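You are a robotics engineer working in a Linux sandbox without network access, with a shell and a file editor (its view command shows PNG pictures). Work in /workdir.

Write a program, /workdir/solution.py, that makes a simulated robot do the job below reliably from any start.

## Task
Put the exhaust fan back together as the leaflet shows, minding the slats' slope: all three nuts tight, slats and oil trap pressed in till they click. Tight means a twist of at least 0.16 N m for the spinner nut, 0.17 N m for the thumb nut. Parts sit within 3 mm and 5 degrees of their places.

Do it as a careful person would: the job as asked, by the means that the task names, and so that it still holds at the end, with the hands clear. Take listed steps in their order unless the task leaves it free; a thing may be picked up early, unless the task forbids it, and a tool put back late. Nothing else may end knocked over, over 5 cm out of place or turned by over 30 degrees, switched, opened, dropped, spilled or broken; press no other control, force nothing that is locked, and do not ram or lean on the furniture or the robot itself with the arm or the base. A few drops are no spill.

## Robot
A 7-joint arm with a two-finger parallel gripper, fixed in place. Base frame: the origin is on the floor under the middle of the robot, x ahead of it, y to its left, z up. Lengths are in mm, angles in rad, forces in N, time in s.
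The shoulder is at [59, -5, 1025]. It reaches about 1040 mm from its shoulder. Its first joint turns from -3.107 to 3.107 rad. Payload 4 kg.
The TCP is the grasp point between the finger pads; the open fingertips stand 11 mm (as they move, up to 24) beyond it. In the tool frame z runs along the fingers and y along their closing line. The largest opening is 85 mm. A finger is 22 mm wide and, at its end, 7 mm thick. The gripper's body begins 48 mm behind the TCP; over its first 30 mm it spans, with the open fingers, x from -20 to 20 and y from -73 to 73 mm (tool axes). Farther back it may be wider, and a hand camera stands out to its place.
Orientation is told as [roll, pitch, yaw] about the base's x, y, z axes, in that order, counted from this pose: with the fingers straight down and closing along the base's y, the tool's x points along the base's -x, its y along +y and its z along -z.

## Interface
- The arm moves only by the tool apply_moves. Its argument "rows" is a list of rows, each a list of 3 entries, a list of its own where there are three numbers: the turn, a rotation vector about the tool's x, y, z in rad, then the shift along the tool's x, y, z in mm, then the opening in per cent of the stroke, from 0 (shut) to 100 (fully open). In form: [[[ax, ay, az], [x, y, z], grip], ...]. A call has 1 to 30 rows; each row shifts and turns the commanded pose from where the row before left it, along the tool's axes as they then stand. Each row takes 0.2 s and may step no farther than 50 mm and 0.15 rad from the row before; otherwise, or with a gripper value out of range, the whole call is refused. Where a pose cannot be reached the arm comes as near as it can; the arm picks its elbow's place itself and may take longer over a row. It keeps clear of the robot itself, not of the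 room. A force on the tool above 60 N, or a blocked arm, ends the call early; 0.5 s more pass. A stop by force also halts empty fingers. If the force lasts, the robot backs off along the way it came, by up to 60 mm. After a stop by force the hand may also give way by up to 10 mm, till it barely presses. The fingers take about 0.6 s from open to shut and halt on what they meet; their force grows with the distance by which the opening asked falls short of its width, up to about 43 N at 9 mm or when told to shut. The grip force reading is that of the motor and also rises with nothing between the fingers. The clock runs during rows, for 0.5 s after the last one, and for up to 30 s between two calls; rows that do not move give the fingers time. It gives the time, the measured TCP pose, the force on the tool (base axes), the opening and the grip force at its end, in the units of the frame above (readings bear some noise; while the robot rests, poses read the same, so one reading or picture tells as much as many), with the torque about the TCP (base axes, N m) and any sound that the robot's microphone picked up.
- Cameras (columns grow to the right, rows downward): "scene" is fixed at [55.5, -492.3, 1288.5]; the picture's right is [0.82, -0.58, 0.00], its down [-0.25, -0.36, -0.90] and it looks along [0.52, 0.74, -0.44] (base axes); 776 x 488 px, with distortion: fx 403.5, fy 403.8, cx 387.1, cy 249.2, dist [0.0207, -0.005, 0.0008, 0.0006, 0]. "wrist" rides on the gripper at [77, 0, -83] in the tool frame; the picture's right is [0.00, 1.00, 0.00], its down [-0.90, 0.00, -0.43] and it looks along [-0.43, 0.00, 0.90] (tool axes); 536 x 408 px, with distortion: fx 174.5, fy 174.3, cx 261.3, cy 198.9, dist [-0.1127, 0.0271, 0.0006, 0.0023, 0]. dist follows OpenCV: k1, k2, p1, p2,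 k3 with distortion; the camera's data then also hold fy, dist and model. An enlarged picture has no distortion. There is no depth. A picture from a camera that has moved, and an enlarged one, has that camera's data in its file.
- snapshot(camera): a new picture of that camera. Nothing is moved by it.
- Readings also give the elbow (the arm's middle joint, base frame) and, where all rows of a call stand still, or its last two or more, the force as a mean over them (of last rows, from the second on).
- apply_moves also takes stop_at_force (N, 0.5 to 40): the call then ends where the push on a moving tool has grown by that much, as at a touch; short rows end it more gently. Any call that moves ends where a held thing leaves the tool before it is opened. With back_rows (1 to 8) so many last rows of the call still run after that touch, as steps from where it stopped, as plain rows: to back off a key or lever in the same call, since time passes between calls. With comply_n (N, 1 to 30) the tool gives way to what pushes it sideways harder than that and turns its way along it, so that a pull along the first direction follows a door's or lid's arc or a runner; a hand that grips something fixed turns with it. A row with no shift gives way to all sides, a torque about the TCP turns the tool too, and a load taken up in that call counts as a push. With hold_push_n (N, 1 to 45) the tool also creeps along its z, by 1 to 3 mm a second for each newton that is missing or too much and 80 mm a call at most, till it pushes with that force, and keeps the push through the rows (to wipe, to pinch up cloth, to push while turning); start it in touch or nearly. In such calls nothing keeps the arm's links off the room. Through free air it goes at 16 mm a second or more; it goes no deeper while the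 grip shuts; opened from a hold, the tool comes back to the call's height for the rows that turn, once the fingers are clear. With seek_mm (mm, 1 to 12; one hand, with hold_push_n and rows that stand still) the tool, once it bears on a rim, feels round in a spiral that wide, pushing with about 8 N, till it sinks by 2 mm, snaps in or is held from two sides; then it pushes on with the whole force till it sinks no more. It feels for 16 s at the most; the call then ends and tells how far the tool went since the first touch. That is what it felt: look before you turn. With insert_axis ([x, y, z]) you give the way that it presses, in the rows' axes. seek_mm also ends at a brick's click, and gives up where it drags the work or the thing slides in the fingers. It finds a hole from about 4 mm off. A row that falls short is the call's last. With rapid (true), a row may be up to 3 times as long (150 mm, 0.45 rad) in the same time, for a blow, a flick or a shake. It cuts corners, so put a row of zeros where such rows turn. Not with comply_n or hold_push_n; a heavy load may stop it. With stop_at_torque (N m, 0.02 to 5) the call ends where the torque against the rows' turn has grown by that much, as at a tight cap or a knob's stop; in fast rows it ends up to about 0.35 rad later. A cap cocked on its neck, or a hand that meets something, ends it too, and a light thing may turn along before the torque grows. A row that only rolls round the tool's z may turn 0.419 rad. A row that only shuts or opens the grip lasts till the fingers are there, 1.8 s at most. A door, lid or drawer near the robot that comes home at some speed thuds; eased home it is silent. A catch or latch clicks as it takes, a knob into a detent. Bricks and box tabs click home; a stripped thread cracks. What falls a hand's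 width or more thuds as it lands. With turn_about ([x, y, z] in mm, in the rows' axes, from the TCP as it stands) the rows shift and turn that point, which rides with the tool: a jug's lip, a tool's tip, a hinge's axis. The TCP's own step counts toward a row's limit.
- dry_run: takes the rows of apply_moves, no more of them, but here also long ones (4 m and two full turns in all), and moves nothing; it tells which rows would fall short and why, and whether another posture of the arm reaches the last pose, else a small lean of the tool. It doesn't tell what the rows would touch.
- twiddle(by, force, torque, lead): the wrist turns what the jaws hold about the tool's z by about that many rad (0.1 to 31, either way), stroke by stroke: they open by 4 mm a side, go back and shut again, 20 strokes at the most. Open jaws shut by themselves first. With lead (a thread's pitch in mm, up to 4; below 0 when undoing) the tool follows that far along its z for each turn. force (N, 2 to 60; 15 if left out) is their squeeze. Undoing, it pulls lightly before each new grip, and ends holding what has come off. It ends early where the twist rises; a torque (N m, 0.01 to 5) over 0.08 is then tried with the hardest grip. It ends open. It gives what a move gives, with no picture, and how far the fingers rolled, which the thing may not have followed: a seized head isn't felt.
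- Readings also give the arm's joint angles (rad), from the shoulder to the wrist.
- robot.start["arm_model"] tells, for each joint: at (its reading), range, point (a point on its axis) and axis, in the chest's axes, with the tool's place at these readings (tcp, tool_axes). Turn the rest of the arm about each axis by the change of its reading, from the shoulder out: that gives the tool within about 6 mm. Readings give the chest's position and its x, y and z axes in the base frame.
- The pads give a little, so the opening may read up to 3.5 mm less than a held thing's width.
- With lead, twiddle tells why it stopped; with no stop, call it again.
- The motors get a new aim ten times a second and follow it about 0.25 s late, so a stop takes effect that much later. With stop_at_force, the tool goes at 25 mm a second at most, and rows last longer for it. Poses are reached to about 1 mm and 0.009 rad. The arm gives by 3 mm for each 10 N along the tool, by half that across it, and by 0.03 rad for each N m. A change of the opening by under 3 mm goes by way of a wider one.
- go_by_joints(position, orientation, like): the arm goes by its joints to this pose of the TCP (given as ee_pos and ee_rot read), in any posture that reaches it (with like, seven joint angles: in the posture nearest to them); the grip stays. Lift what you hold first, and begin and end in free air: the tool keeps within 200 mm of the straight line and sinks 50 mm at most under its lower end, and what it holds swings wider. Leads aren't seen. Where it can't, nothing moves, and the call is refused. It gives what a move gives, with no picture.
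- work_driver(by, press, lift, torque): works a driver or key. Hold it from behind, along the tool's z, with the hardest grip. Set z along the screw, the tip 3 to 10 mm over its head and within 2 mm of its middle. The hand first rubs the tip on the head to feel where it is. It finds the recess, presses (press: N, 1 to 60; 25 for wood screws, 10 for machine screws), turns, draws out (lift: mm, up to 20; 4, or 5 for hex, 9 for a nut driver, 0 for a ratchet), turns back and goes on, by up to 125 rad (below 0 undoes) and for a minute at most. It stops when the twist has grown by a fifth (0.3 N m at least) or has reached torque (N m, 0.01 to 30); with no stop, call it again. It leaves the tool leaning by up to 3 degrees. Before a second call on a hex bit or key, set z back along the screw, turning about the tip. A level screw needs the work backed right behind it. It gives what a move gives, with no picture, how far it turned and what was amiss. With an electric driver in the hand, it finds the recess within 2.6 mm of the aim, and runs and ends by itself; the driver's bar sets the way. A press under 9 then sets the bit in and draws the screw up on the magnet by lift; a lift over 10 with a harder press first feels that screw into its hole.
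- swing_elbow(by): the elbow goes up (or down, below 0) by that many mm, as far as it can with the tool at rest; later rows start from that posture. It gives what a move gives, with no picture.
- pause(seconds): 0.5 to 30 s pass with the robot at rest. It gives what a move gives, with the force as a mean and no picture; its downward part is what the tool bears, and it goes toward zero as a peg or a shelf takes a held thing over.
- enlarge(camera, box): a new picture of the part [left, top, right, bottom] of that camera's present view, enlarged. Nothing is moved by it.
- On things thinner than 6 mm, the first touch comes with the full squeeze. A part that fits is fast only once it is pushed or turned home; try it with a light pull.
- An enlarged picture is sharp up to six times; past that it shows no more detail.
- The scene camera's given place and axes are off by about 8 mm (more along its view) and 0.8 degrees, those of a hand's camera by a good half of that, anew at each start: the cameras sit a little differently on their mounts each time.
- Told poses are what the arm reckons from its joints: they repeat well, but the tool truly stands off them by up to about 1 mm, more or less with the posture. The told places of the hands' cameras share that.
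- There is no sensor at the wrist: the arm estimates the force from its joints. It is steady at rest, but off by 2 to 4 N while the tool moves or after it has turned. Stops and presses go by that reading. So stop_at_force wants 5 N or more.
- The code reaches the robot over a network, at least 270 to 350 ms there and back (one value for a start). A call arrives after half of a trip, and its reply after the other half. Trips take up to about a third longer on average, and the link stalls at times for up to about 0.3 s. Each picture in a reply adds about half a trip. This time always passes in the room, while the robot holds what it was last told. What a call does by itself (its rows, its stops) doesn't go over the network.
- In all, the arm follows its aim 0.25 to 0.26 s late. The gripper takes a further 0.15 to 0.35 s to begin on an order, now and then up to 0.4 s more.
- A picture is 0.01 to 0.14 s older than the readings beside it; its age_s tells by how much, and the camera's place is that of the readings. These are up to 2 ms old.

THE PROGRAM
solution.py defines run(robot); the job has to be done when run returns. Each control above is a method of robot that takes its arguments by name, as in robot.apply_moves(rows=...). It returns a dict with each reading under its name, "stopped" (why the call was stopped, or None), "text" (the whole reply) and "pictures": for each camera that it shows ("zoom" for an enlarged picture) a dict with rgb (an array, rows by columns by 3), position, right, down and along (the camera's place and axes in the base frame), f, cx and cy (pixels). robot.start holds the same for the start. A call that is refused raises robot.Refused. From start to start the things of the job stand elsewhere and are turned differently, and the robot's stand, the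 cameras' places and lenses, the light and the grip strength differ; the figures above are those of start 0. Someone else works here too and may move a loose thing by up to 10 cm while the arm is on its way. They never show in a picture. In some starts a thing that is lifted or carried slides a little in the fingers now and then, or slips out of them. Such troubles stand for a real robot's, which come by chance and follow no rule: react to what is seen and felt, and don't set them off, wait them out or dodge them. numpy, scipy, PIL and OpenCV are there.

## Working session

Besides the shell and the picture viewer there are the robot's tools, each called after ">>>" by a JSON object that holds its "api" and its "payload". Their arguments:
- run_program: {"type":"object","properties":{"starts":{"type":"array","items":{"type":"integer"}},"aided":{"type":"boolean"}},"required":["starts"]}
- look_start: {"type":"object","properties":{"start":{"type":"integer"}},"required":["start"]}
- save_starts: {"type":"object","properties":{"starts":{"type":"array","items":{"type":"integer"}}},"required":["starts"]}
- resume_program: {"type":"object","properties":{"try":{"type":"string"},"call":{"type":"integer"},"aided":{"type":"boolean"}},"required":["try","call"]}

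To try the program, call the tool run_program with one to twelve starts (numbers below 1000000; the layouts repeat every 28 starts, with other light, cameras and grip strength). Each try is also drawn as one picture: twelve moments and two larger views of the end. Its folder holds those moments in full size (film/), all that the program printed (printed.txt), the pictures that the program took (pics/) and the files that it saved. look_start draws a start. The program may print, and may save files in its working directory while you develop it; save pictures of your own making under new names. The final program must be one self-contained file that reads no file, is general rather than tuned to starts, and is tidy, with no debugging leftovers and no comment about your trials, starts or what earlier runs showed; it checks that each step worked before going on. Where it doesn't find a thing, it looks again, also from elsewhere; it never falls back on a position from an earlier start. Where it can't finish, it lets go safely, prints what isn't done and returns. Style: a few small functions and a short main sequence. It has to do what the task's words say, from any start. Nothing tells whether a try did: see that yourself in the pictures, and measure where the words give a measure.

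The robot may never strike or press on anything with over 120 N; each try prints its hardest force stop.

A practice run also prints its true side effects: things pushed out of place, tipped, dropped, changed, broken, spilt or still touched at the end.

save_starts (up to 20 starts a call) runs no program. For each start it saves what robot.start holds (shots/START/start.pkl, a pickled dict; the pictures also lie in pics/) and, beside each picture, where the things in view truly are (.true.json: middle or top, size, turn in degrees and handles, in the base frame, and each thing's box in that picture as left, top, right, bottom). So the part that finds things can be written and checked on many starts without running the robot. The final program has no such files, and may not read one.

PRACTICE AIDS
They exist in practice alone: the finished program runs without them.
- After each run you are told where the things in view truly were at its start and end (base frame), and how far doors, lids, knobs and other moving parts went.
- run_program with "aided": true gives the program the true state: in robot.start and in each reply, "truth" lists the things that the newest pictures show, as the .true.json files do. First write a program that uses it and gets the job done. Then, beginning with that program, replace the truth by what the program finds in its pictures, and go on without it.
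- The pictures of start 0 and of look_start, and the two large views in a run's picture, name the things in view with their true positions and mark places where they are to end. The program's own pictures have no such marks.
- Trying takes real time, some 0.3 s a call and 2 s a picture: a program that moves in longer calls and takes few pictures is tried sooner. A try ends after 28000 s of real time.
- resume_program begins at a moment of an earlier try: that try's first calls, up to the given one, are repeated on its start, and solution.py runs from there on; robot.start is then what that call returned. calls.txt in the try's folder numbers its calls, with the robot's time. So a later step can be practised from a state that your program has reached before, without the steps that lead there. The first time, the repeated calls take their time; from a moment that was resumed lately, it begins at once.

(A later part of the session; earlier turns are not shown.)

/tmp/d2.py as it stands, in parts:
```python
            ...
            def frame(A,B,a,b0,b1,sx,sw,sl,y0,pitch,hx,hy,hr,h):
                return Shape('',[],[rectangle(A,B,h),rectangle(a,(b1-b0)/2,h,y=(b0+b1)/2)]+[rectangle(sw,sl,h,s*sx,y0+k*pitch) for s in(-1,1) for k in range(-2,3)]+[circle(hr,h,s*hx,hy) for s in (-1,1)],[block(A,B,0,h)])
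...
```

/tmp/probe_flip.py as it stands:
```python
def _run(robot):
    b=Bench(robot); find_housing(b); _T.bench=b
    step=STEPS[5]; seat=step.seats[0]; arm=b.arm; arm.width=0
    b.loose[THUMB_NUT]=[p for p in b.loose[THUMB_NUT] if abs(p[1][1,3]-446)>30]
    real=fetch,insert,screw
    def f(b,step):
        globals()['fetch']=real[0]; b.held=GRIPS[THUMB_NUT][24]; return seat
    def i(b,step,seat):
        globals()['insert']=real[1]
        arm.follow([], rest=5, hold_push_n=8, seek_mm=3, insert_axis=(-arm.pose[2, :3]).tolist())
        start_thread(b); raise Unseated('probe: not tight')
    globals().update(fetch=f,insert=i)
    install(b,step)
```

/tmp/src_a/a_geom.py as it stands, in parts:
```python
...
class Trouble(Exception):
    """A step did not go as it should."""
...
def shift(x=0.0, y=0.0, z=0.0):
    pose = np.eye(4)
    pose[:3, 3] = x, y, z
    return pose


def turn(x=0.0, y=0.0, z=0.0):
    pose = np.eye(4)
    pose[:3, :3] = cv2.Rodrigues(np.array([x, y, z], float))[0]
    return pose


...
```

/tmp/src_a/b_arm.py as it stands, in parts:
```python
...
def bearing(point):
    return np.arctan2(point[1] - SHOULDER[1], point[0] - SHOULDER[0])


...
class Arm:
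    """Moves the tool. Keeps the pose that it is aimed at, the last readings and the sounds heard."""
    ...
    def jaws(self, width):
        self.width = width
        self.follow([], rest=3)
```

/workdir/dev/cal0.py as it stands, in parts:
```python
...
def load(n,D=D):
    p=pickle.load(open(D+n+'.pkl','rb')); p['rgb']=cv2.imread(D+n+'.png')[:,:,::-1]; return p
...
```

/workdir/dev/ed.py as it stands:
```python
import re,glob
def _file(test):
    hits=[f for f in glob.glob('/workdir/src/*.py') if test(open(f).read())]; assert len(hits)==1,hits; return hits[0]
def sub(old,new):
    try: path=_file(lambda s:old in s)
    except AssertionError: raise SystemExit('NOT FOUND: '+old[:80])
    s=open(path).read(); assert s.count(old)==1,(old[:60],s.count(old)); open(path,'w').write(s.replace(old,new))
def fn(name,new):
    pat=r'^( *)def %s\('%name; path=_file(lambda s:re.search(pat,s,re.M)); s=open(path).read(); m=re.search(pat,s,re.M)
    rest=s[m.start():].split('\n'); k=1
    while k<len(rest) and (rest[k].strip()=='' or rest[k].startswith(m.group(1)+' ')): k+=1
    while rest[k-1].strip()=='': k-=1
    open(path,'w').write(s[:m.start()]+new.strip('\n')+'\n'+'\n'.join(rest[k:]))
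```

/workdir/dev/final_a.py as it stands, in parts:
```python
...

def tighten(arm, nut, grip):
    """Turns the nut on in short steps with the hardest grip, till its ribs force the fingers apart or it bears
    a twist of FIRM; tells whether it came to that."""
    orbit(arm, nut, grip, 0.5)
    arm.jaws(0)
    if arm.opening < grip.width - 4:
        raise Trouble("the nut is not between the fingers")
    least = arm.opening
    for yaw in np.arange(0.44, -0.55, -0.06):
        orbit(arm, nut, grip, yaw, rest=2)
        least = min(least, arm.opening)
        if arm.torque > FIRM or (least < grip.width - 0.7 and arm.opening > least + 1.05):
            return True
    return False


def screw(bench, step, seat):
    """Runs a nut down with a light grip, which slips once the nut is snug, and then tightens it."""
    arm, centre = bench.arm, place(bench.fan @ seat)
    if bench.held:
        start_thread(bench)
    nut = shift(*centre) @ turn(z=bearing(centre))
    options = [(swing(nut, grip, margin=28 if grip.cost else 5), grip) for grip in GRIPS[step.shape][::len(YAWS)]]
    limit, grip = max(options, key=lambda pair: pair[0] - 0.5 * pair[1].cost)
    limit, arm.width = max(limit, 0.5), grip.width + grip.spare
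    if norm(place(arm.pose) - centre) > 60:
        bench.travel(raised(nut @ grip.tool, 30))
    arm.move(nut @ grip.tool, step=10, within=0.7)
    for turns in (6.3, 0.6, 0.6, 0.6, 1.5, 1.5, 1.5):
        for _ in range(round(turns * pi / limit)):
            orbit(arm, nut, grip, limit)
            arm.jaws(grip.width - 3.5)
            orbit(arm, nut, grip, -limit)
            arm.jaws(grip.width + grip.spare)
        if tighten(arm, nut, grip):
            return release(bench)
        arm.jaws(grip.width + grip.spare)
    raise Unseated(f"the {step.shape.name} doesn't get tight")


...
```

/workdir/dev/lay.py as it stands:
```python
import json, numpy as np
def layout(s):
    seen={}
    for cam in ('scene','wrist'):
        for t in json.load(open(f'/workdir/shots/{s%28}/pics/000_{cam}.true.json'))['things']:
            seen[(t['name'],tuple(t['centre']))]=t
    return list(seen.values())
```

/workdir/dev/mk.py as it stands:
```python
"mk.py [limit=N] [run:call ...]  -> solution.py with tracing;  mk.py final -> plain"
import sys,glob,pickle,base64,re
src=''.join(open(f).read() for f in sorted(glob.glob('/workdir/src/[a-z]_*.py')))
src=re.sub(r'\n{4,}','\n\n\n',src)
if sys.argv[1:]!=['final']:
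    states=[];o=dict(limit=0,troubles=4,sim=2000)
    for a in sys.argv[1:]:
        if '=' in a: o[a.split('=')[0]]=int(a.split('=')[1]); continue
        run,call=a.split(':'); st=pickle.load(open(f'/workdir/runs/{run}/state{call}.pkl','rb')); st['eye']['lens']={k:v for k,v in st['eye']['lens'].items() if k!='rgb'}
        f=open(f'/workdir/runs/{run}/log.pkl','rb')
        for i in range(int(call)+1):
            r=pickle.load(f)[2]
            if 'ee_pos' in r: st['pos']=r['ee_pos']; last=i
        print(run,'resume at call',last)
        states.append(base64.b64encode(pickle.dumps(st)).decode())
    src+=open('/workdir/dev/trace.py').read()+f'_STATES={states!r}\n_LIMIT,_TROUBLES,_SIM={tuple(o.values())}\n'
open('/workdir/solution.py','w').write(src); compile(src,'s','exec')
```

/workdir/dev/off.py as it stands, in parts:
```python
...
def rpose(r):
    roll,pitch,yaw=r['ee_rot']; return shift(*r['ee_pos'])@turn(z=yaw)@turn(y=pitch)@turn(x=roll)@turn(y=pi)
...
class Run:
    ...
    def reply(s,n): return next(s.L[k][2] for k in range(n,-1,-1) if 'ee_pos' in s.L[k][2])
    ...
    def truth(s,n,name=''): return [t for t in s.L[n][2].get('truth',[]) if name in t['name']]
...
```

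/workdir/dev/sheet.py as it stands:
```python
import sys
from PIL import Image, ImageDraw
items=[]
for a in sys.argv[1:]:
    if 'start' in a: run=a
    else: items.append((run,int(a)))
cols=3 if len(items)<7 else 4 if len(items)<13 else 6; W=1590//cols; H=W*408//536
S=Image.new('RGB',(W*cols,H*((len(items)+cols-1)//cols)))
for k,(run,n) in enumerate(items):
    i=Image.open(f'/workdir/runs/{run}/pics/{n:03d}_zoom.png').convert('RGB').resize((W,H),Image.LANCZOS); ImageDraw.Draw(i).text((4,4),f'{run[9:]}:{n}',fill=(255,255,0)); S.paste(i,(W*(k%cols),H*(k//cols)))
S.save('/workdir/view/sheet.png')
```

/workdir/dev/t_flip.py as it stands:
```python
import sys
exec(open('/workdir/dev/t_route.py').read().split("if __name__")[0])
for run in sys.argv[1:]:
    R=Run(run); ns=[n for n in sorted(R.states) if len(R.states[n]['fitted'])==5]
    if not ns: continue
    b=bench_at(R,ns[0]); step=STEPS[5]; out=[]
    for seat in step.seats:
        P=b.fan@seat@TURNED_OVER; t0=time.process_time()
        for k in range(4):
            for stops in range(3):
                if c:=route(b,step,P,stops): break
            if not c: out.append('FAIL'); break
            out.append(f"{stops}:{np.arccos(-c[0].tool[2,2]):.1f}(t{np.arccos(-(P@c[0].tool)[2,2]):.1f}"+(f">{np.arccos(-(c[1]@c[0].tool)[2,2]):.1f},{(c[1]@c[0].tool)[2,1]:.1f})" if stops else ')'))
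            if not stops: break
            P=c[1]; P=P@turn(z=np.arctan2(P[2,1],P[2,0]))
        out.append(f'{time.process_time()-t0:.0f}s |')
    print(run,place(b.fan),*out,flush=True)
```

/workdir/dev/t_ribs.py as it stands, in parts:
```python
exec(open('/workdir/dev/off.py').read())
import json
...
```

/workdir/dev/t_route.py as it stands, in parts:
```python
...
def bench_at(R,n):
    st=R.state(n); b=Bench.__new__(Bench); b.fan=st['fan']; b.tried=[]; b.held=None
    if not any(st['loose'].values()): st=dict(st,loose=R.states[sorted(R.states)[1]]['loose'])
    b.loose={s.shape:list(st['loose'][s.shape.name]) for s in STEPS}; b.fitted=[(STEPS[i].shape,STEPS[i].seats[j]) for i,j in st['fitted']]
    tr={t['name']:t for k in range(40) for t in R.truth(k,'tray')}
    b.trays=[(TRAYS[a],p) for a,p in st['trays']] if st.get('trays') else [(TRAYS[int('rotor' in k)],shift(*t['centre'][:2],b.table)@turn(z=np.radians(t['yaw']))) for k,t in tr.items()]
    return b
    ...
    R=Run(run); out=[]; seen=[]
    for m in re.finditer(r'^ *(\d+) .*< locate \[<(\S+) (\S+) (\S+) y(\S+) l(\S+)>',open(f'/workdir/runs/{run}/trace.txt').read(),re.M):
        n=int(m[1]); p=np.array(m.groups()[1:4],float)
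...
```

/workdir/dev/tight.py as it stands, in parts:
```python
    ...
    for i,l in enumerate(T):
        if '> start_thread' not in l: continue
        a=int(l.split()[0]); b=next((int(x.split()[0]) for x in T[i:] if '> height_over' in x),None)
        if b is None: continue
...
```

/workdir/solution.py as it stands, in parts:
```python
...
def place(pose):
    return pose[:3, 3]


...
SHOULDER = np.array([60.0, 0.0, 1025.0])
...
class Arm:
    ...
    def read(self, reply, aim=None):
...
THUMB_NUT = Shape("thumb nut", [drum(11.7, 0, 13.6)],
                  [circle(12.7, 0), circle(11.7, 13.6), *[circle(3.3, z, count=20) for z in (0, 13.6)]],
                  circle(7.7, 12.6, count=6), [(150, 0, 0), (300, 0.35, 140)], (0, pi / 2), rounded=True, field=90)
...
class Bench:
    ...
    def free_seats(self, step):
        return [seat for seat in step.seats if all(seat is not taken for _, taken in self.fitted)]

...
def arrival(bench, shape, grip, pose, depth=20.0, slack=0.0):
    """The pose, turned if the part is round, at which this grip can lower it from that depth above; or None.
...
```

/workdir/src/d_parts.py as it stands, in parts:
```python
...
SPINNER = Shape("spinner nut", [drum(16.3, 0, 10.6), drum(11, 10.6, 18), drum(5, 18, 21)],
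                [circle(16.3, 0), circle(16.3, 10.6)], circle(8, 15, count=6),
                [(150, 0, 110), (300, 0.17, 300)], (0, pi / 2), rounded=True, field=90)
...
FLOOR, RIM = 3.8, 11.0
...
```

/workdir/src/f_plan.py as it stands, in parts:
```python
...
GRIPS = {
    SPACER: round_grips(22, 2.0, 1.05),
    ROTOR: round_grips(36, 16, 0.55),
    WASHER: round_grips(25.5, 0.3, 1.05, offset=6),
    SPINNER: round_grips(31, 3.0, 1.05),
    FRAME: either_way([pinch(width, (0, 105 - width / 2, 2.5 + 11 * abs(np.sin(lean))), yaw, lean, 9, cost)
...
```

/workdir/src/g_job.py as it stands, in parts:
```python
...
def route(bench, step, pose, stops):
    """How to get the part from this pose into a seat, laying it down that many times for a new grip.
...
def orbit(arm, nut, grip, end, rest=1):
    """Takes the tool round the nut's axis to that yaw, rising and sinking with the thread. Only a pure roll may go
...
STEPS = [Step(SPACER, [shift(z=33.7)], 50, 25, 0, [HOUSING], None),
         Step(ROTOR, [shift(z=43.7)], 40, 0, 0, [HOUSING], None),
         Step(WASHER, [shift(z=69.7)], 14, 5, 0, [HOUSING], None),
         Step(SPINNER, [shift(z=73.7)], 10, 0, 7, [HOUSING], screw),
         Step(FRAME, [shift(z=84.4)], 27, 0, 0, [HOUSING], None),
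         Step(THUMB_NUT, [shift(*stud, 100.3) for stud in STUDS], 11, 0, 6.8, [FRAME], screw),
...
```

View /workdir/view/a.png

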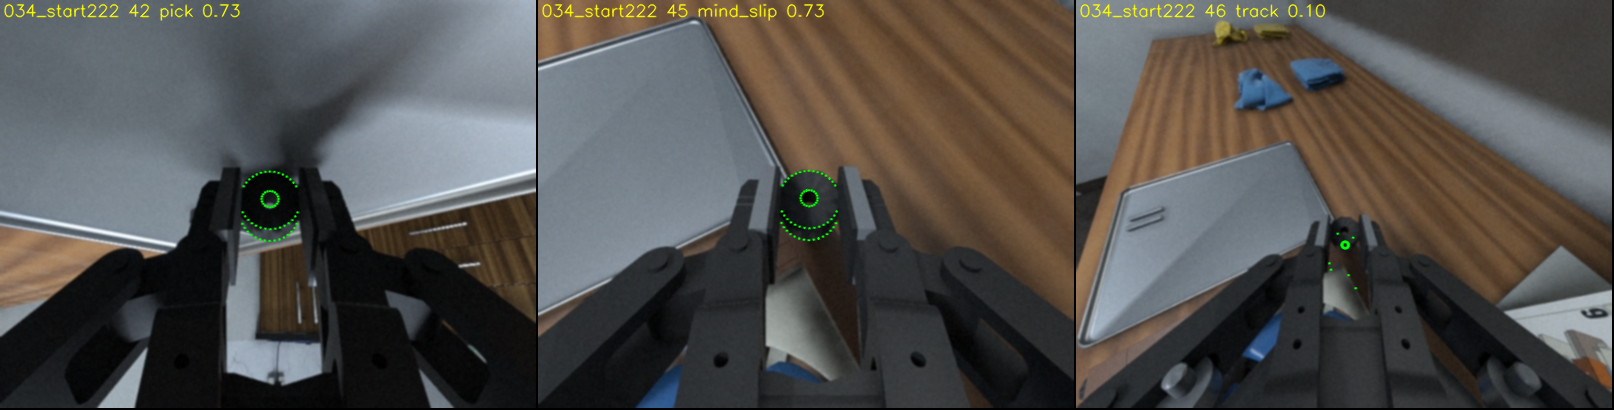

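```bash
cd /workdir; python3 - <<'E'
exec(open('dev/ed.py').read())
fn('fitting_grip','''
def fitting_grip(bench, step, grips):
    """One of the grips that takes the part right into a free seat, and that seat; or None.
    A thumb nut is held nearly upright, or the hand would hide the frame."""
    grips = [grip for grip in grips[:40] if grip.width > 5 and (step.shape is not THUMB_NUT or grip.tool[2, 2] < -0.85)]
    for seat in sorted(bench.free_seats(step), key=lambda seat: -norm(place(bench.fan @ seat) - SHOULDER)):
        for grip in grips:
            if arrival(bench, step.shape, grip, bench.fan @ seat, step.depth, step.slack) is not None:
                return grip, seat
    return None
''')
E
timeout 400 python3 dev/t_flip.py 029_start56 029_start70 029_start81 031_start222 | cut -c1-150; (timeout 280 python3 dev/t_route.py $(ls runs | grep "^029\|^025") only=thumb); python3 dev/mk.py 031_start222:230 troubles=3 sim=900; cat /tmp/probe_flip.py >> solution.py
```

```text
029_start56 [680.28 166.84 740.26] 2:2.3(t0.8>0.8,-0.0) 1:1.0(t0.6>1.0,0.0) 0:0.2(t0.2) 5s | 2:2.3(t0.8>0.8,-0.0) 1:1.0(t0.6>1.0,0.0) 0:0.2(t0.2) 6s |
029_start70 [734.24  73.8  740.85] 2:2.3(t0.8>0.8,-0.0) 1:0.9(t0.7>0.9,-0.0) 0:0.3(t0.3) 5s | 2:2.3(t0.8>0.8,-0.0) 1:0.9(t0.7>0.9,-0.0) 0:0.3(t0.3) 5s
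029_start81 [711.62  96.49 740.64] 2:2.3(t0.8>0.8,0.0) 1:1.0(t0.6>1.0,-0.0) 0:0.2(t0.2) 5s | 2:2.3(t0.8>0.8,0.0) 1:1.0(t0.6>1.0,-0.0) 0:0.2(t0.2) 5s |
031_start222 [647.77 158.23 740.82] 2:2.3(t0.8>0.8,-0.0) 1:1.0(t0.6>1.0,0.0) 0:0.1(t0.1) 6s | 2:2.3(t0.8>0.8,-0.0) 1:1.0(t0.6>1.0,0.0) 0:0.1(t0.1) 7s 
10 2 thum 0.0/24 g9 | thum 0.2/24 g2
11 2 thum 0.0/24 g9 | thum 0.0/24 g9
16 2 thum 0.2/24 g9 | thum 0.3/24 g9
18 2 thum 0.2/24 g9 | thum 0.0/24 g8
21 2 thum 0.0/24 g8 | thum 0.1/24 g9
23 2 thum 0.0/24 g9 | thum 0.0/24 g9
24 2 thum 0.0/24 g9 | thum 0.0/24 g9
25 2 thum 0.2/24 g9 | thum 0.2/24 g9
26 2 thum 0.1/24 g9 | thum 0.0/24 g8
27 2 thum 0.2/24 g9 | thum 0.2/24 g9
5 2 thum 0.0/24 g9 | thum 0.4/24 g9
7 2 thum 0.1/24 g2 | thum 0.0/24 g9
56 2 thum 0.2/24 g9 | thum 0.0/24 g8
57 2 thum 0.2/24 g9 | thum 0.1/24 g9
58 2 thum 0.0/24 g9 | thum 0.0/24 g9 | thum 0.0/24 g8
59 2 thum 0.0/24 g9 | thum 0.1/24 g3
60  
64 2 thum 0.1/24 g9 | thum 0.1/24 g9
65 2 thum 0.1/24 g8 | thum 0.2/24 g8
68 2 thum 0.1/24 g9 | thum 0.0/24 g9
69 2 thum 0.0/24 g9 | thum 0.0/24 g8
70 2 thum 0.3/24 g9 | thum 0.3/24 g9 | thum 0.3/24 g9
71 2 thum 0.3/24 g9 | thum 0.3/24 g9
81 2 thum 0.2/24 g9 | thum 0.2/24 g8
031_start222 resume at call 229
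```

>>> {"api": "resume_program", "payload": {"try": "030_start222", "call": 273, "aided": true}}

```text
start 222: the program ran to its end; ended at 1066 s after 151 calls; force stops 0; side effects: none; picture: runs/035_start222/film.png
truly, at the start (base frame, mm): fan housing middle [633.0, 158.0, 795.0], turned -87.0 degrees; shaft spacer middle [413.0, 504.0, 745.0], turned 119.0 degrees; fan rotor middle [702.0, -71.0, 757.0], turned -90.0 degrees; fibre washer middle [533.0, 646.0, 742.0], turned -34.0 degrees; louvre frame middle [640.0, 440.0, 752.0], turned -90.0 degrees; spinner nut middle [754.0, -276.0, 750.0], turned -16.0 degrees; thumb nut middle [450.0, 270.0, 747.0], turned 149.0 degrees; thumb nut middle [470.0, 446.0, 751.0], turned -125.0 degrees; louvre slat middle [428.0, -118.0, 760.0], turned -80.0 degrees; louvre slat middle [490.0, -110.0, 762.0], turned -90.0 degrees; louvre slat middle [527.0, -110.0, 762.0], turned -90.0 degrees; louvre slat middle [564.0, -110.0, 762.0], turned -90.0 degrees; louvre slat middle [601.0, -110.0, 762.0], turned -90.0 degrees; oil trap middle [610.0, -273.0, 762.0], turned 73.0 degrees; rotor tray middle [605.0, -110.0, 745.0], turned -90.0 degrees
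truly, at the end (base frame, mm): fan housing middle [633.0, 158.0, 795.0], turned -88.0 degrees; fan rotor middle [650.0, 159.0, 797.0], turned -61.0 degrees; louvre frame middle [648.0, 159.0, 833.0], turned -89.0 degrees; spinner nut middle [648.0, 159.0, 825.0], turned 64.0 degrees; thumb nut middle [450.0, 270.0, 747.0], turned 149.0 degrees; thumb nut middle [739.0, 253.0, 848.0], turned 105.0 degrees; louvre slat middle [428.0, -118.0, 760.0], turned -80.0 degrees; louvre slat middle [490.0, -110.0, 762.0], turned -90.0 degrees; louvre slat middle [527.0, -110.0, 762.0], turned -90.0 degrees; louvre slat middle [564.0, -110.0, 762.0], turned -90.0 degrees; louvre slat middle [601.0, -110.0, 762.0], turned -90.0 degrees; oil trap middle [610.0, -273.0, 762.0], turned 73.0 degrees; rotor tray middle [605.0, -110.0, 745.0], turned -90.0 degrees; fan leaflet middle [969.0, -107.0, 873.0], turned -90.0 degrees; frame tray middle [591.0, 437.0, 746.0], turned -91.0 degrees
Trouble: probe: not tight.
sim 1065 real 1080 cpu 11 calls 151
```

```bash
cd /workdir; grep "truth\|< tighten" runs/035_start222/trace.txt | sed -E 's/ +/ /g' | cut -c1-170; ls runs/030_start212/film; sed -n '155p;168p;199p;205p' runs/030_start212/calls.txt; python3 - <<'E'
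import json
for n in (183,184,241): 
    j=json.load(open(f'/workdir/runs/030_start212/pics/{n}_zoom.json')); print(n,j['position'])
E
python3 dev/sheet.py 030_start212 179 183 184 241 254 256
```

```text
 15 659.3 truth [([633.0, 158.0, 795.0], -88.0, 0), ([450.0, 270.0, 747.0], 149.0, 0), ([738.0, 253.0, 848.0], -128.0, 180)]
 19 664.7 truth [([450.0, 270.0, 747.0], 149.0, 0), ([738.0, 253.0, 848.0], -128.0, 180)]
 36 710.7 truth [([450.0, 270.0, 747.0], 149.0, 0), ([502.0, 439.0, 756.0], 45.0, 90)]
 51 748.8 truth [([450.0, 270.0, 747.0], 149.0, 0), ([554.0, 370.0, 751.0], 142.0, 0)]
 64 774.2 truth [([633.0, 158.0, 795.0], -88.0, 0), ([450.0, 270.0, 747.0], 149.0, 0), ([739.0, 252.0, 873.0], 127.0, 0)]
 141 1049.5 < tighten True 
 151 1065.0 truth [([633.0, 158.0, 795.0], -88.0, 0), ([450.0, 270.0, 747.0], 149.0, 0), ([739.0, 253.0, 848.0], 105.0, 0)]
00_0s.png
01_55s.png
02_147s.png
03_213s.png
04_299s.png
05_420s.png
06_661s.png
07_909s.png
08_1128s.png
09_1328s.png
10_1637s.png
11_1907s.png
155 356.4 s enlarge
168 390.8 s apply_moves
199 500.3 s apply_moves
205 513.9 s apply_moves
183 [731.5, 179.4, 962.0]
184 [731.5, 179.4, 962.1]
241 [694.9, 89.7, 1063.9]
```

View /workdir/view/sheet.png

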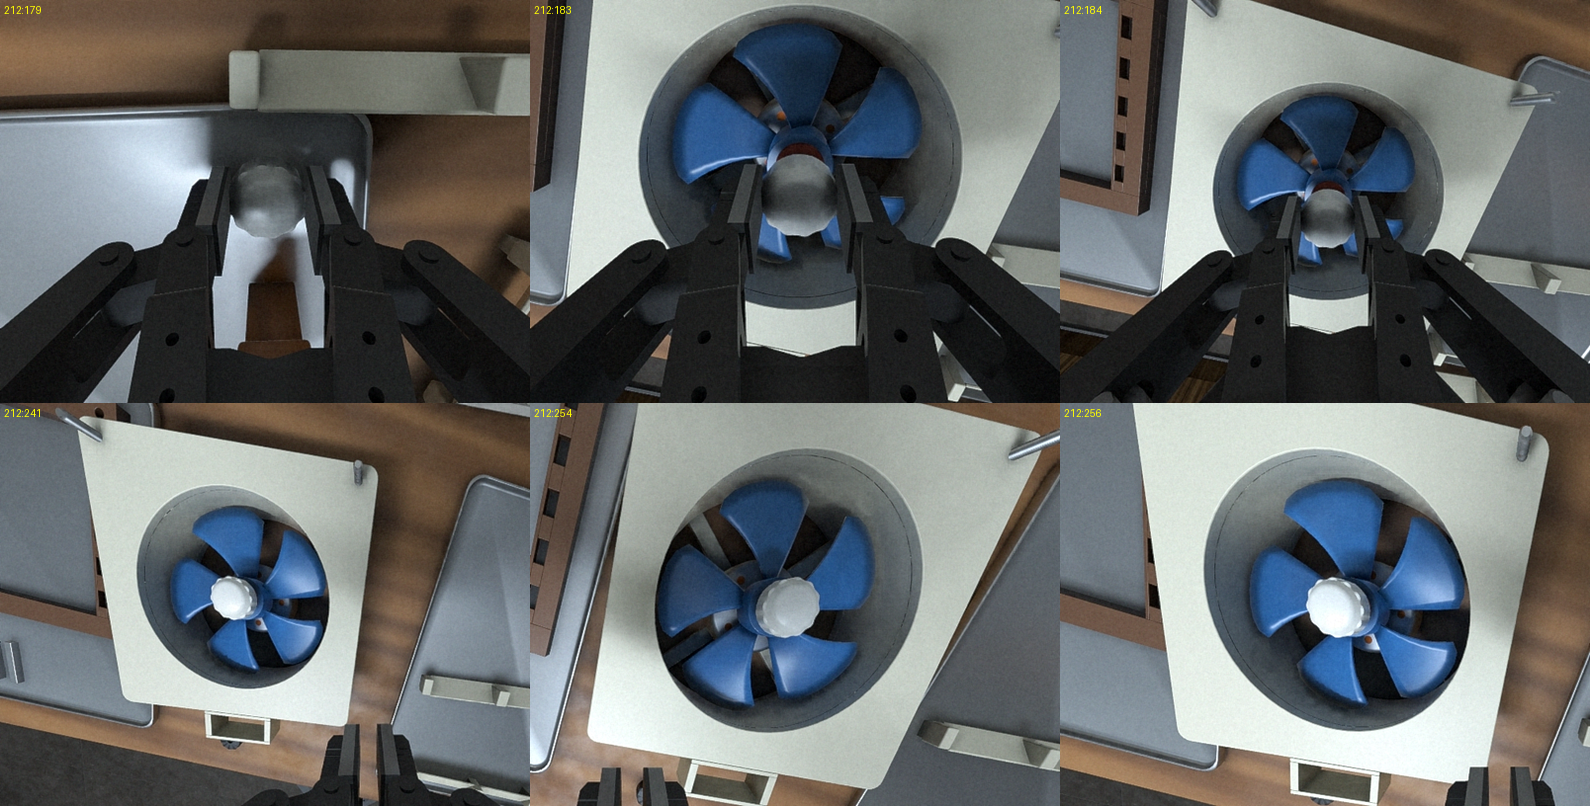

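```bash
cd /workdir; cat > solution.py <<'E'
def show(robot,tag,r):
    z=robot.enlarge(camera="wrist",box=[168,120,368,272])
    print(tag,r['ee_pos'],r['ee_rot'][2],'F',r['wrist_force'],'op',r['opening'],r['stopped'] or '',[(t['name'][:7],t['centre'],t['yaw'],t['tilt']) for t in z['truth'] if 'housing' in t['name'] or 'spinner' in t['name']])
def run(robot):
    r=robot.start; show(robot,'171',r)
    still=lambda g,n:[[[0,0,0],[0,0,0],g]]*n
    o,c=100*43/85,100*27.5/85
    for k in range(7):
        r=robot.apply_moves(rows=[[[0,0,-0.282],[0,0,0],o]]*17+[[[0,0,0],[0,0,-.8],o]]+still(o,1))
        r=robot.apply_moves(rows=still(c,3)); print('   shut',r['ee_pos'],r['opening'],r['wrist_force'])
        r=robot.apply_moves(rows=[[[0,0,0.282],[0,0,0],c]]*17+[[[0,0,0],[0,0,.8],c]]+still(c,1)); print('   turned',r['ee_pos'],r['opening'],r['stopped'] or '')
        r=robot.apply_moves(rows=still(o,3)); show(robot,k,r)
E
```

```text
(no output)
```

>>> {"api": "resume_program", "payload": {"try": "030_start212", "call": 171, "aided": true}}

```text
start 212: the program ran to its end; ended at 506 s after 36 calls; force stops 0; side effects: none; picture: runs/036_start212/film.png
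truly, at the start (base frame, mm): fan housing middle [660.0, 161.0, 795.0], turned -89.0 degrees; shaft spacer middle [450.0, 584.0, 745.0], turned -21.0 degrees; fan rotor middle [752.0, -70.0, 757.0], turned -90.0 degrees; fibre washer middle [462.0, 465.0, 742.0], turned -24.0 degrees; louvre frame middle [690.0, 440.0, 752.0], turned -90.0 degrees; spinner nut middle [795.0, -197.0, 754.0], turned 90.0 degrees; thumb nut middle [487.0, 213.0, 747.0], turned 5.0 degrees; thumb nut middle [554.0, 630.0, 747.0], turned 118.0 degrees; louvre slat middle [503.0, -110.0, 762.0], turned -90.0 degrees; louvre slat middle [682.0, -283.0, 758.0], turned -22.0 degrees; louvre slat middle [841.0, -275.0, 758.0], turned 87.0 degrees; louvre slat middle [634.0, -88.0, 762.0], turned 97.0 degrees; louvre slat middle [450.0, -112.0, 758.0], turned 93.0 degrees; oil trap middle [723.0, -197.0, 766.0], turned 0.0 degrees; rotor tray middle [655.0, -110.0, 745.0], turned -90.0 degrees
truly, at the end (base frame, mm): fan housing middle [654.0, 192.0, 795.0], turned -83.0 degrees; fan rotor middle [670.0, 194.0, 797.0], turned -56.0 degrees; fibre washer middle [668.0, 194.0, 812.0], turned -179.0 degrees; louvre frame middle [689.0, 441.0, 752.0], turned -90.0 degrees; spinner nut middle [668.0, 194.0, 830.0], turned -22.0 degrees; thumb nut middle [487.0, 213.0, 747.0], turned 5.0 degrees; thumb nut middle [554.0, 630.0, 747.0], turned 118.0 degrees; louvre slat middle [503.0, -110.0, 762.0], turned -90.0 degrees; louvre slat middle [682.0, -283.0, 758.0], turned -22.0 degrees; louvre slat middle [841.0, -275.0, 758.0], turned 87.0 degrees; louvre slat middle [634.0, -88.0, 762.0], turned 97.0 degrees; louvre slat middle [450.0, -112.0, 758.0], turned 93.0 degrees; oil trap middle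 [723.0, -197.0, 766.0], turned 0.0 degrees; rotor tray middle [655.0, -110.0, 745.0], turned -90.0 degrees; frame tray middle [644.0, 441.0, 746.0], turned -90.0 degrees; fan leaflet middle [997.0, -113.0, 873.0], turned -83.0 degrees
171 [676.7, 151.5, 836.4] 0.991 F [-0.1, -2.9, 0.8] op 42.9  [('fan hou', [665.0, 182.0, 795.0], -88.0, 0), ('spinner', [679.0, 183.0, 832.0], -74.0, 0)]
   shut [677.2, 151.2, 837.0] 27.9 [1.7, -2.9, 0.9]
   turned [676.7, 151.7, 835.9] 27.9 
0 [676.7, 151.7, 836.0] 0.992 F [1.8, -2.6, -0.5] op 42.9  [('fan hou', [659.0, 189.0, 795.0], -86.0, 0), ('spinner', [674.0, 190.0, 832.0], -179.0, 0)]
   shut [677.0, 151.7, 836.8] 27.9 [1.5, -3.2, 1.8]
   turned [676.7, 151.6, 836.0] 27.9 
1 [676.8, 151.6, 836.1] 0.988 F [1.7, -2.1, -0.3] op 42.9  [('fan hou', [657.0, 191.0, 795.0], -85.0, 0), ('spinner', [672.0, 192.0, 832.0], 84.0, 0)]
   shut [677.1, 151.4, 836.8] 27.9 [1.9, -2.0, 0.2]
   turned [677.1, 152.0, 835.7] 27.9 
2 [677.2, 152.0, 835.9] 0.99 F [2.3, -2.1, 0.2] op 42.9  [('fan hou', [656.0, 191.0, 795.0], -84.0, 0), ('spinner', [671.0, 193.0, 831.0], -19.0, 0)]
   shut [676.9, 151.4, 836.4] 27.9 [2.1, -2.2, 0.6]
   turned [677.3, 151.8, 835.8] 27.9 
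3 [677.3, 151.7, 835.9] 0.988 F [0.4, -2.6, -0.3] op 42.9  [('fan hou', [655.0, 192.0, 795.0], -83.0, 0), ('spinner', [669.0, 194.0, 831.0], -116.0, 0)]
   shut [677.3, 151.3, 837.0] 27.9 [2.5, -2.2, 1.1]
   turned [677.3, 151.8, 835.9] 27.9 
4 [677.3, 151.8, 836.0] 0.988 F [1.7, -1.5, -0.6] op 42.9  [('fan hou', [654.0, 192.0, 795.0], -83.0, 0), ('spinner', [669.0, 194.0, 831.0], 156.0, 0)]
   shut [676.9, 151.7, 837.0] 27.9 [1.8, -3.5, 0.9]
   turned [677.6, 151.6, 836.3] 27.9 
5 [677.5, 151.6, 836.3] 0.988 F [1.9, -2.1, 1.7] op 42.9  [('fan hou', [654.0, 192.0, 795.0], -83.0, 0), ('spinner', [668.0, 194.0, 831.0], 64.0, 0)]
   shut [677.3, 151.6, 836.9] 27.9 [1.8, -1.9, -0.3]
   turned [676.8, 151.9, 836.1] 27.9 
6 [676.8, 151.8, 836.2] 0.988 F [1.6, -1.0, 0.4] op 42.9  [('fan hou', [654.0, 192.0, 795.0], -83.0, 0), ('spinner', [668.0, 194.0, 830.0], -22.0, 0)]
```

```bash
cd /workdir; grep -ho "\['[^]]*'\]" runs/0[23]*/trace.txt | sed -E 's/-?[0-9]+\.?[0-9]*/N/g' | cut -c1-220 | sort | uniq -c | sort -rn | head -14; python3 dev/mk.py final; cat >> solution.py <<'E'

def run(robot):
    arm=Arm(robot); rd=Arm.read
    def read(s,r,aim=None):
        x=rd(s,r,aim); print('aim',place(s.aim).round(1),'pos',r['ee_pos'],r['ee_rot'],'F',r['wrist_force'],'op',r['opening'],r['joint angles'],r['text'].split('chest axes')[1].split('\n')[1:-1],r['stopped']); return x
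    Arm.read=read; arm.read(robot.start)
    def show():
        z=robot.enlarge(camera="wrist",box=[168,120,368,272])
        print('   ',[(t['name'][:7],t['centre'],t['yaw'],t['tilt']) for t in z['truth'] if 'housing' in t['name'] or 'spinner' in t['name']])
    c=np.array([676.0,161.6,740.5+73.7]); nut=shift(*c)@turn(z=bearing(c)); grip=GRIPS[SPINNER][0]; arm.width=43
    print(place(nut@grip.tool)); show()
    orbit(arm,nut,grip,2.4); show(); arm.jaws(27.5); show(); orbit(arm,nut,grip,-2.4); arm.jaws(43); show()
E
```

```text
    131 ['heard: snap']
      2 ['stopped in row N: the held thing left the tool; the commanded pose is now the measured one']
```

>>> {"api": "resume_program", "payload": {"try": "030_start212", "call": 167, "aided": true}}

```text
start 212: the program ran to its end; ended at 403 s after 8 calls; force stops 0; side effects: fan spinner is still touched; picture: runs/037_start212/film.png
truly, at the start (base frame, mm): fan housing middle [660.0, 161.0, 795.0], turned -89.0 degrees; shaft spacer middle [450.0, 584.0, 745.0], turned -21.0 degrees; fan rotor middle [752.0, -70.0, 757.0], turned -90.0 degrees; fibre washer middle [462.0, 465.0, 742.0], turned -24.0 degrees; louvre frame middle [690.0, 440.0, 752.0], turned -90.0 degrees; spinner nut middle [795.0, -197.0, 754.0], turned 90.0 degrees; thumb nut middle [487.0, 213.0, 747.0], turned 5.0 degrees; thumb nut middle [554.0, 630.0, 747.0], turned 118.0 degrees; louvre slat middle [503.0, -110.0, 762.0], turned -90.0 degrees; louvre slat middle [682.0, -283.0, 758.0], turned -22.0 degrees; louvre slat middle [841.0, -275.0, 758.0], turned 87.0 degrees; louvre slat middle [634.0, -88.0, 762.0], turned 97.0 degrees; louvre slat middle [450.0, -112.0, 758.0], turned 93.0 degrees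; oil trap middle [723.0, -197.0, 766.0], turned 0.0 degrees; rotor tray middle [655.0, -110.0, 745.0], turned -90.0 degrees
truly, at the end (base frame, mm): fan housing middle [657.0, 179.0, 795.0], turned -88.0 degrees; fan rotor middle [673.0, 180.0, 797.0], turned -62.0 degrees; fibre washer middle [671.0, 179.0, 812.0], turned 176.0 degrees; louvre frame middle [690.0, 440.0, 752.0], turned -90.0 degrees; spinner nut middle [671.0, 180.0, 833.0], turned -81.0 degrees; thumb nut middle [487.0, 213.0, 747.0], turned 5.0 degrees; thumb nut middle [554.0, 630.0, 747.0], turned 118.0 degrees; louvre slat middle [503.0, -110.0, 762.0], turned -90.0 degrees; louvre slat middle [682.0, -283.0, 758.0], turned -22.0 degrees; louvre slat middle [841.0, -275.0, 758.0], turned 87.0 degrees; louvre slat middle [634.0, -88.0, 762.0], turned 97.0 degrees; louvre slat middle [450.0, -112.0, 758.0], turned 93.0 degrees; oil trap middle [723.0, -197.0, 766.0], turned 0.0 degrees; rotor tray middle [655.0, -110.0, 745.0], turned -90.0 degrees; frame tray middle [645.0, 440.0, 746.0], turned -90.0 degrees; fan leaflet middle [997.0, -113.0, 873.0], turned -83.0 degrees
aim [674.8 166.3 842. ] pos [674.8, 166.3, 842.0] [-0.003, 0.004, -2.882] F [-1.1, 10.5, 4.5] op 45.1 [0.157, 0.974, -0.251, 0.986, 0.218, 1.201, -0.12] [] None
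[676.         161.6        840.56830813]
    [('fan hou', [654.0, 171.0, 795.0], -88.0, 0), ('spinner', [668.0, 172.0, 832.0], 38.0, 0)]
aim [676.  161.6 841. ] pos [679.6, 151.5, 837.6] [-0.016, -0.007, -0.492] F [5.7, 1.3, 0.0] op 44.0 [-0.075, 1.138, -0.93, 0.956, 0.852, 1.379, 1.986] [] None
    [('fan hou', [654.0, 166.0, 795.0], -88.0, 0), ('spinner', [668.0, 167.0, 833.0], 108.0, 0)]
aim [676.  161.6 841. ] pos [681.6, 152.9, 839.1] [-0.012, -0.009, -0.492] F [10.5, 2.0, 2.3] op 27.9 [-0.072, 1.138, -0.932, 0.948, 0.852, 1.381, 1.991] [] None
    [('fan hou', [651.0, 163.0, 795.0], -89.0, 0), ('spinner', [665.0, 164.0, 832.0], 96.0, 0)]
aim [676.  161.6 840.2] pos [678.5, 146.1, 837.1] [-0.012, 0.024, 0.979] F [0.4, -7.0, 1.2] op 26.8 [0.571, 1.073, 0.864, 1.005, -0.728, 1.342, -2.021] [] None
aim [676.  161.6 840.2] pos [678.0, 144.2, 836.7] [-0.012, 0.026, 0.976] F [-0.7, -4.3, 0.5] op 43.1 [0.569, 1.072, 0.86, 1.009, -0.724, 1.34, -2.021] [] None
    [('fan hou', [657.0, 179.0, 795.0], -88.0, 0), ('spinner', [671.0, 180.0, 833.0], -81.0, 2)]
```

```bash
cd /workdir; cp dev/final_a.py solution.py; cat > /tmp/t2.py <<'E'
exec(open('/workdir/dev/off.py').read())
for run in sys.argv[1:]:
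    R=Run(run); T=open(f'/workdir/runs/{run}/trace.txt').read().split('\n')
    for i,l in enumerate(T):
        if '> start_thread' not in l: continue
        a=int(l.split()[0]); b=next((int(x.split()[0]) for x in T[i:] if '> height_over' in x),None)
        if b is None: continue
        rel=next(int(x.split()[0]) for x in T[i:] if '> release' in x)
        g=lambda n:R.L[n][1]['rows'][0][2]*.85
        sh=[n for n in range(rel+2,b) if R.L[n][0]=='apply_moves' and R.L[n-1][0]=='apply_moves' and g(n)<g(n-1)-5]
        n0=sh[0]-2; aim=rpose(R.reply(n0)); dev={}
        for n in range(n0+1,b):
            for r in R.L[n][1].get('rows',[]): aim=aim@shift(*r[1])@turn(*r[0])
            if R.L[n][2]['stopped']: aim=rpose(R.reply(n))
            dev[n]=norm((place(aim)-R.reply(n)['ee_pos'])[:2])
        H=lambda ns:next(t for n in ns for t in R.truth(n,'housing') if R.L[n][0]=='enlarge')
        h=np.array(H(range(b,b+9))['centre'])[:2]-H(range(a,0,-1))['centre'][:2]
        op=[R.reply(n)['opening'] for n in sh if g(n)>1]; oh=[R.reply(n)['opening'] for n in sh if g(n)<1]
        F=lambda n:norm(R.reply(n)['wrist_force'][:2])
        print(run[9:],f'{g(sh[0]):.0f}','light',min(op),'hard',min(oh,default=0),'dev %.1f'%max(dev[n] for n in sh),'Fthread %.0f'%max(F(n) for n in range(a,rel+1)),'Fmove %.0f'%F(n0),n0-rel-2,h)
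E
python3 /tmp/t2.py $(ls runs | grep "^029") 031_start222 | sort -k2,2 -s
```

```text
56 21 light 23.1 hard 23.1 dev 1.3 Fthread 3 Fmove 0 1 [0. 0.]
56 21 light 23.5 hard 24.8 dev 1.2 Fthread 3 Fmove 1 1 [0. 0.]
57 21 light 24.1 hard 24.8 dev 1.0 Fthread 3 Fmove 2 1 [0. 0.]
57 21 light 24.1 hard 24.8 dev 1.1 Fthread 3 Fmove 2 2 [ 1. -1.]
58 21 light 23.6 hard 23.6 dev 0.7 Fthread 3 Fmove 1 1 [-1.  1.]
58 21 light 23.6 hard 24.8 dev 1.1 Fthread 3 Fmove 1 1 [0. 0.]
59 21 light 23.2 hard 24.5 dev 0.7 Fthread 5 Fmove 1 2 [0. 1.]
59 21 light 23.2 hard 24.5 dev 0.6 Fthread 5 Fmove 1 1 [ 1. -1.]
64 21 light 23.7 hard 24.0 dev 1.1 Fthread 3 Fmove 5 1 [0. 1.]
64 21 light 23.0 hard 25.0 dev 1.2 Fthread 3 Fmove 3 1 [-1.  0.]
65 21 light 23.1 hard 24.4 dev 0.7 Fthread 4 Fmove 1 1 [1. 0.]
65 21 light 23.1 hard 24.7 dev 0.8 Fthread 4 Fmove 1 1 [-1.  0.]
68 21 light 23.0 hard 23.7 dev 0.9 Fthread 3 Fmove 2 2 [1. 0.]
68 21 light 23.7 hard 23.0 dev 0.6 Fthread 6 Fmove 1 1 [0. 0.]
69 21 light 23.6 hard 24.0 dev 0.3 Fthread 7 Fmove 3 1 [1. 0.]
69 21 light 23.6 hard 24.0 dev 0.6 Fthread 3 Fmove 2 2 [ 0. -1.]
70 21 light 23.8 hard 23.0 dev 0.9 Fthread 2 Fmove 2 1 [0. 0.]
70 21 light 23.0 hard 24.8 dev 1.6 Fthread 2 Fmove 1 2 [1. 1.]
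71 21 light 23.2 hard 23.7 dev 0.5 Fthread 2 Fmove 1 3 [ 0. -1.]
71 21 light 23.2 hard 24.8 dev 0.6 Fthread 3 Fmove 2 1 [0. 1.]
81 21 light 23.2 hard 23.2 dev 0.7 Fthread 2 Fmove 0 2 [0. 0.]
81 21 light 24.0 hard 24.8 dev 1.7 Fthread 3 Fmove 1 2 [ 0. -1.]
222 21 light 23.0 hard 24.5 dev 0.8 Fthread 3 Fmove 1 2 [0. 0.]
222 21 light 23.8 hard 24.1 dev 1.2 Fthread 6 Fmove 1 2 [0. 0.]
56 27 light 30.3 hard 29.6 dev 0.8 Fthread 3 Fmove 0 1 [0. 1.]
57 27 light 30.3 hard 30.9 dev 0.9 Fthread 3 Fmove 0 2 [0. 0.]
58 27 light 30.1 hard 31.9 dev 0.8 Fthread 3 Fmove 2 1 [0. 0.]
59 27 light 30.4 hard 31.3 dev 0.6 Fthread 5 Fmove 1 3 [0. 0.]
64 27 light 30.4 hard 31.7 dev 1.5 Fthread 4 Fmove 2 1 [-1.  0.]
65 27 light 30.7 hard 31.7 dev 2.1 Fthread 3 Fmove 2 3 [-1. -2.]
68 27 light 29.4 hard 31.7 dev 0.5 Fthread 3 Fmove 1 1 [-1.  0.]
69 27 light 30.4 hard 31.6 dev 1.3 Fthread 8 Fmove 2 1 [-2.  1.]
70 27 light 29.5 hard 31.0 dev 0.7 Fthread 4 Fmove 0 1 [0. 0.]
71 27 light 30.4 hard 30.4 dev 0.8 Fthread 5 Fmove 1 1 [0. 0.]
81 27 light 29.6 hard 31.2 dev 0.5 Fthread 4 Fmove 2 1 [0. 1.]
222 27 light 29.5 hard 30.2 dev 0.9 Fthread 3 Fmove 1 1 [0. 0.]
```

```bash
cd /workdir; python3 - <<'E'
exec(open('dev/ed.py').read())
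sub('''def tighten(arm, nut, grip):''','''def take_hold(arm, nut, grip, yaw, width):
    """Goes round the nut to that yaw, and shuts the fingers on it toward that width."""
    orbit(arm, nut, grip, yaw)
    arm.jaws(width)
    if arm.opening < grip.width - 2.6 or norm(place(arm.pose - arm.aim)[:2]) > 4:
        raise Trouble("the nut is not between the fingers")


def tighten(arm, nut, grip):''')
sub('''    orbit(arm, nut, grip, 0.5)
    arm.jaws(0)
    if arm.opening < grip.width - 4:
        raise Trouble("the nut is not between the fingers")
''','''    take_hold(arm, nut, grip, 0.5, 0)
''')
sub('''            orbit(arm, nut, grip, limit)
            arm.jaws(grip.width - 3.5)
''','''            take_hold(arm, nut, grip, limit, grip.width - 3.5)
''')
E
grep -n "def place" -A2 src/a_geom.py; python3 dev/mk.py final; diff dev/final_a.py solution.py; awk 'length>120' solution.py; python3 -m pyflakes solution.py 2>&1 | head -3
```

```text
47:def place(pose):
48-    return pose[:3, 3]
49-
346,347c346,348
<                   [circle(12.7, 0), circle(11.7, 13.6), circle(3.3, 13.6, count=20)], circle(7.7, 12.6, count=6),
<                   [(150, 0, 0), (300, 0.35, 140)], (0, pi / 2), rounded=True, field=90)
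---
>                   [circle(12.7, 0), circle(11.7, 13.6), *[circle(3.3, z, count=20) for z in (0, 13.6)]],
>                   circle(7.7, 12.6, count=6), [(150, 0, 0), (300, 0.35, 140)], (0, pi / 2), rounded=True, field=90)
> TURNED_OVER = shift(*2 * THUMB_NUT.middle) @ turn(x=pi)
671c672,673
<     THUMB_NUT: round_grips(24.5, 3.0, 1.05),
---
>     THUMB_NUT: [grip._replace(tool=side @ grip.tool) for side in (np.eye(4), TURNED_OVER)
>                 for grip in round_grips(24.5, 3.0, 1.05)],
696c698
<     tried come late."""
---
>     tried come late. A round part gets one for each lean."""
702c704,705
<                 and reachable(tool) and reachable(raised(tool, 25))):
---
>                 and reachable(tool) and reachable(raised(tool, 25))
>                 and clearance(tool, grip.width, obstacles, table) > -0.5):
711c714,717
<     return [grip for _, grip in sorted(rated, key=lambda pair: pair[0])]
---
>     grips = {}
>     for rank, (_, grip) in enumerate(sorted(rated, key=lambda pair: pair[0])):
>         grips.setdefault(round(grip.tool[2, 2], 4) if shape.rounded else rank, grip)
>     return list(grips.values())
827c833,834
<     Far from the trays, where tall things may stand, the hand stays higher."""
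---
>     Far from the trays, where tall things may stand, the hand stays higher. A thumb nut's two faces look much alike,
>     so it is taken to face as in the rough pose."""
842a850,851
>     if shape is THUMB_NUT and pose[:3, 2] @ rough[:3, 2] < -0.5:
>         pose = best([refine(shape, guess, views, [2, 2, 2, 0, 0, 0.02]) for guess in (pose @ TURNED_OVER, rough)])[1]
929c938,939
<         if (tool[2, 2] < -0.5 and reachable(tool) and reachable(raised(tool, depth + 10))
---
>         level = not shape.rounded or abs(tool[2, 1]) < 0.1
>         if (level and tool[2, 2] < -0.5 and reachable(tool) and reachable(raised(tool, depth + 10))
944,947c954,957
<     poses = [spot @ turn(z=yaw) @ stance for spot in spots for yaw in YAWS[:1 if shape.rounded else None:3]
<              for stance in stances]
<     others = bench.outlines()
<     return [pose for pose in poses if room(shape, pose, others) > 18][:40 * len(stances)]
---
>     poses = [spot @ turn(z=yaw) @ stance for spot in spots for yaw in YAWS[::3] for stance in stances
>              if yaw == 0 or not shape.rounded or stance[2, 2] < 0.5]
>     others, least = bench.outlines(), 33 if shape is THUMB_NUT else 18
>     return [pose for pose in poses if room(shape, pose, others) > least][:40 * len(stances)]
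951c961,963
<     """One of the grips that takes the part right into a free seat, and that seat; or None."""
---
>     """One of the grips that takes the part right into a free seat, and that seat; or None.
>     A thumb nut is held nearly upright, or the hand would hide the frame."""
>     grips = [grip for grip in grips[:40] if grip.width > 5 and (step.shape is not THUMB_NUT or grip.tool[2, 2] < -0.85)]
953,955c965,966
<         for grip in grips[:40]:
<             pose = arrival(bench, step.shape, grip, bench.fan @ seat, step.depth, step.slack)
<             if grip.width > 5 and pose is not None:
---
>         for grip in grips:
>             if arrival(bench, step.shape, grip, bench.fan @ seat, step.depth, step.slack) is not None:
967c978
<     rests = resting_places(bench, shape, shape.stances[:1 if stops == 1 or shape.rounded else 3])
---
>     rests = resting_places(bench, shape, shape.stances[:3 if stops > 1 and shape in (THUMB_NUT, SLAT, TRAP) else 1])
1173a1185,1192
> def take_hold(arm, nut, grip, yaw, width):
>     """Goes round the nut to that yaw, and shuts the fingers on it toward that width."""
>     orbit(arm, nut, grip, yaw)
>     arm.jaws(width)
>     if arm.opening < grip.width - 2.6 or norm(place(arm.pose - arm.aim)[:2]) > 4:
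>         raise Trouble("the nut is not between the fingers")
> 
> 
1177,1180c1196
<     orbit(arm, nut, grip, 0.5)
<     arm.jaws(0)
<     if arm.opening < grip.width - 4:
<         raise Trouble("the nut is not between the fingers")
---
>     take_hold(arm, nut, grip, 0.5, 0)
1196c1212,1213
<     options = [(swing(nut, grip, margin=28 if grip.cost else 5), grip) for grip in GRIPS[step.shape][::len(YAWS)]]
---
>     options = [(swing(nut, grip, margin=28 if grip.cost else 5), grip)
>                for grip in GRIPS[step.shape][::len(YAWS)] if grip.tool[2, 2] < 0]
1204,1205c1221
<             orbit(arm, nut, grip, limit)
<             arm.jaws(grip.width - 3.5)
---
>             take_hold(arm, nut, grip, limit, grip.width - 3.5)
1256a1273,1283
> def needs_refitting(bench, step, seat, unseated):
>     """Looks, after a trouble, whether the part has to be fetched again, and if so has it sought at the seat first.
>     A thumb nut that is right down on its stud and yet not tight is upside down."""
>     height = height_over(bench, step, seat)
>     if height is not None and not unseated:
>         return False
>     inverted = step.shape is THUMB_NUT and height is not None and height < 3.5
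>     bench.loose[step.shape].append((2.0, bench.fan @ seat @ (TURNED_OVER if inverted else shift(z=5))))
>     return True
> 
> 
1265,1267c1292
<             if seat is None or height_over(bench, step, seat) is None or unseated:
<                 if seat is not None:
<                     bench.loose[step.shape].append((2.0, raised(bench.fan @ seat, 5)))
---
>             if seat is None or needs_refitting(bench, step, seat, unseated):
python3.13: No module named pyflakes
```

```bash
cd /workdir; cp solution.py dev/final_b.py; cat > /tmp/t3.py <<'E'
import sys
exec(open('/workdir/dev/t_route.py').read().split("if __name__")[0])
R=Run('031_start222')
for i,n,r in ((0,16,11),(2,101,12.8),(3,129,16.3),(5,230,12.7)):
    b=bench_at(R,n); step=STEPS[i]; sh=step.shape; b.loose[sh]=[]
    tr=max(b.trays,key=lambda t:t[1][1,3])[1]; x0=tr[0,3]-130; out=[]
    for side in (-1,1):
      for gap in (0,2,5,9):
        P=shift(x0+side*(r+gap)+(4 if side>0 else 1),tr[1,3]+120,b.table+FLOOR*(side>0))
        for stops in range(2):
            if c:=route(b,step,P,stops): break
        out.append(f"{'T'*stops}l{np.arccos(-c[0].tool[2,2]):.1f} across{abs((P@c[0].tool)[0,1]):.1f}" if c else 'none')
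    print(sh.name,' | '.join(out),flush=True)
E
python3 /tmp/t3.py
```

```text
spacer l0.0 across0.0 | l0.0 across0.0 | l0.0 across0.0 | l0.0 across0.0 | l0.0 across0.0 | l0.0 across0.0 | l0.0 across0.0 | l0.0 across0.0
washer l0.0 across0.0 | l0.0 across0.0 | l0.0 across0.0 | l0.0 across0.3 | l0.0 across0.0 | l0.0 across0.0 | l0.0 across0.0 | l0.0 across0.0
spinner nut l0.0 across0.0 | l0.0 across0.3 | l0.0 across0.3 | l0.0 across0.3 | l0.0 across0.3 | l0.0 across0.0 | l0.0 across0.3 | l0.0 across0.3
thumb nut l0.1 across0.0 | l0.1 across0.0 | l0.1 across0.0 | l0.1 across0.3 | l0.1 across0.0 | l0.1 across0.0 | l0.1 across0.0 | l0.1 across0.0
```

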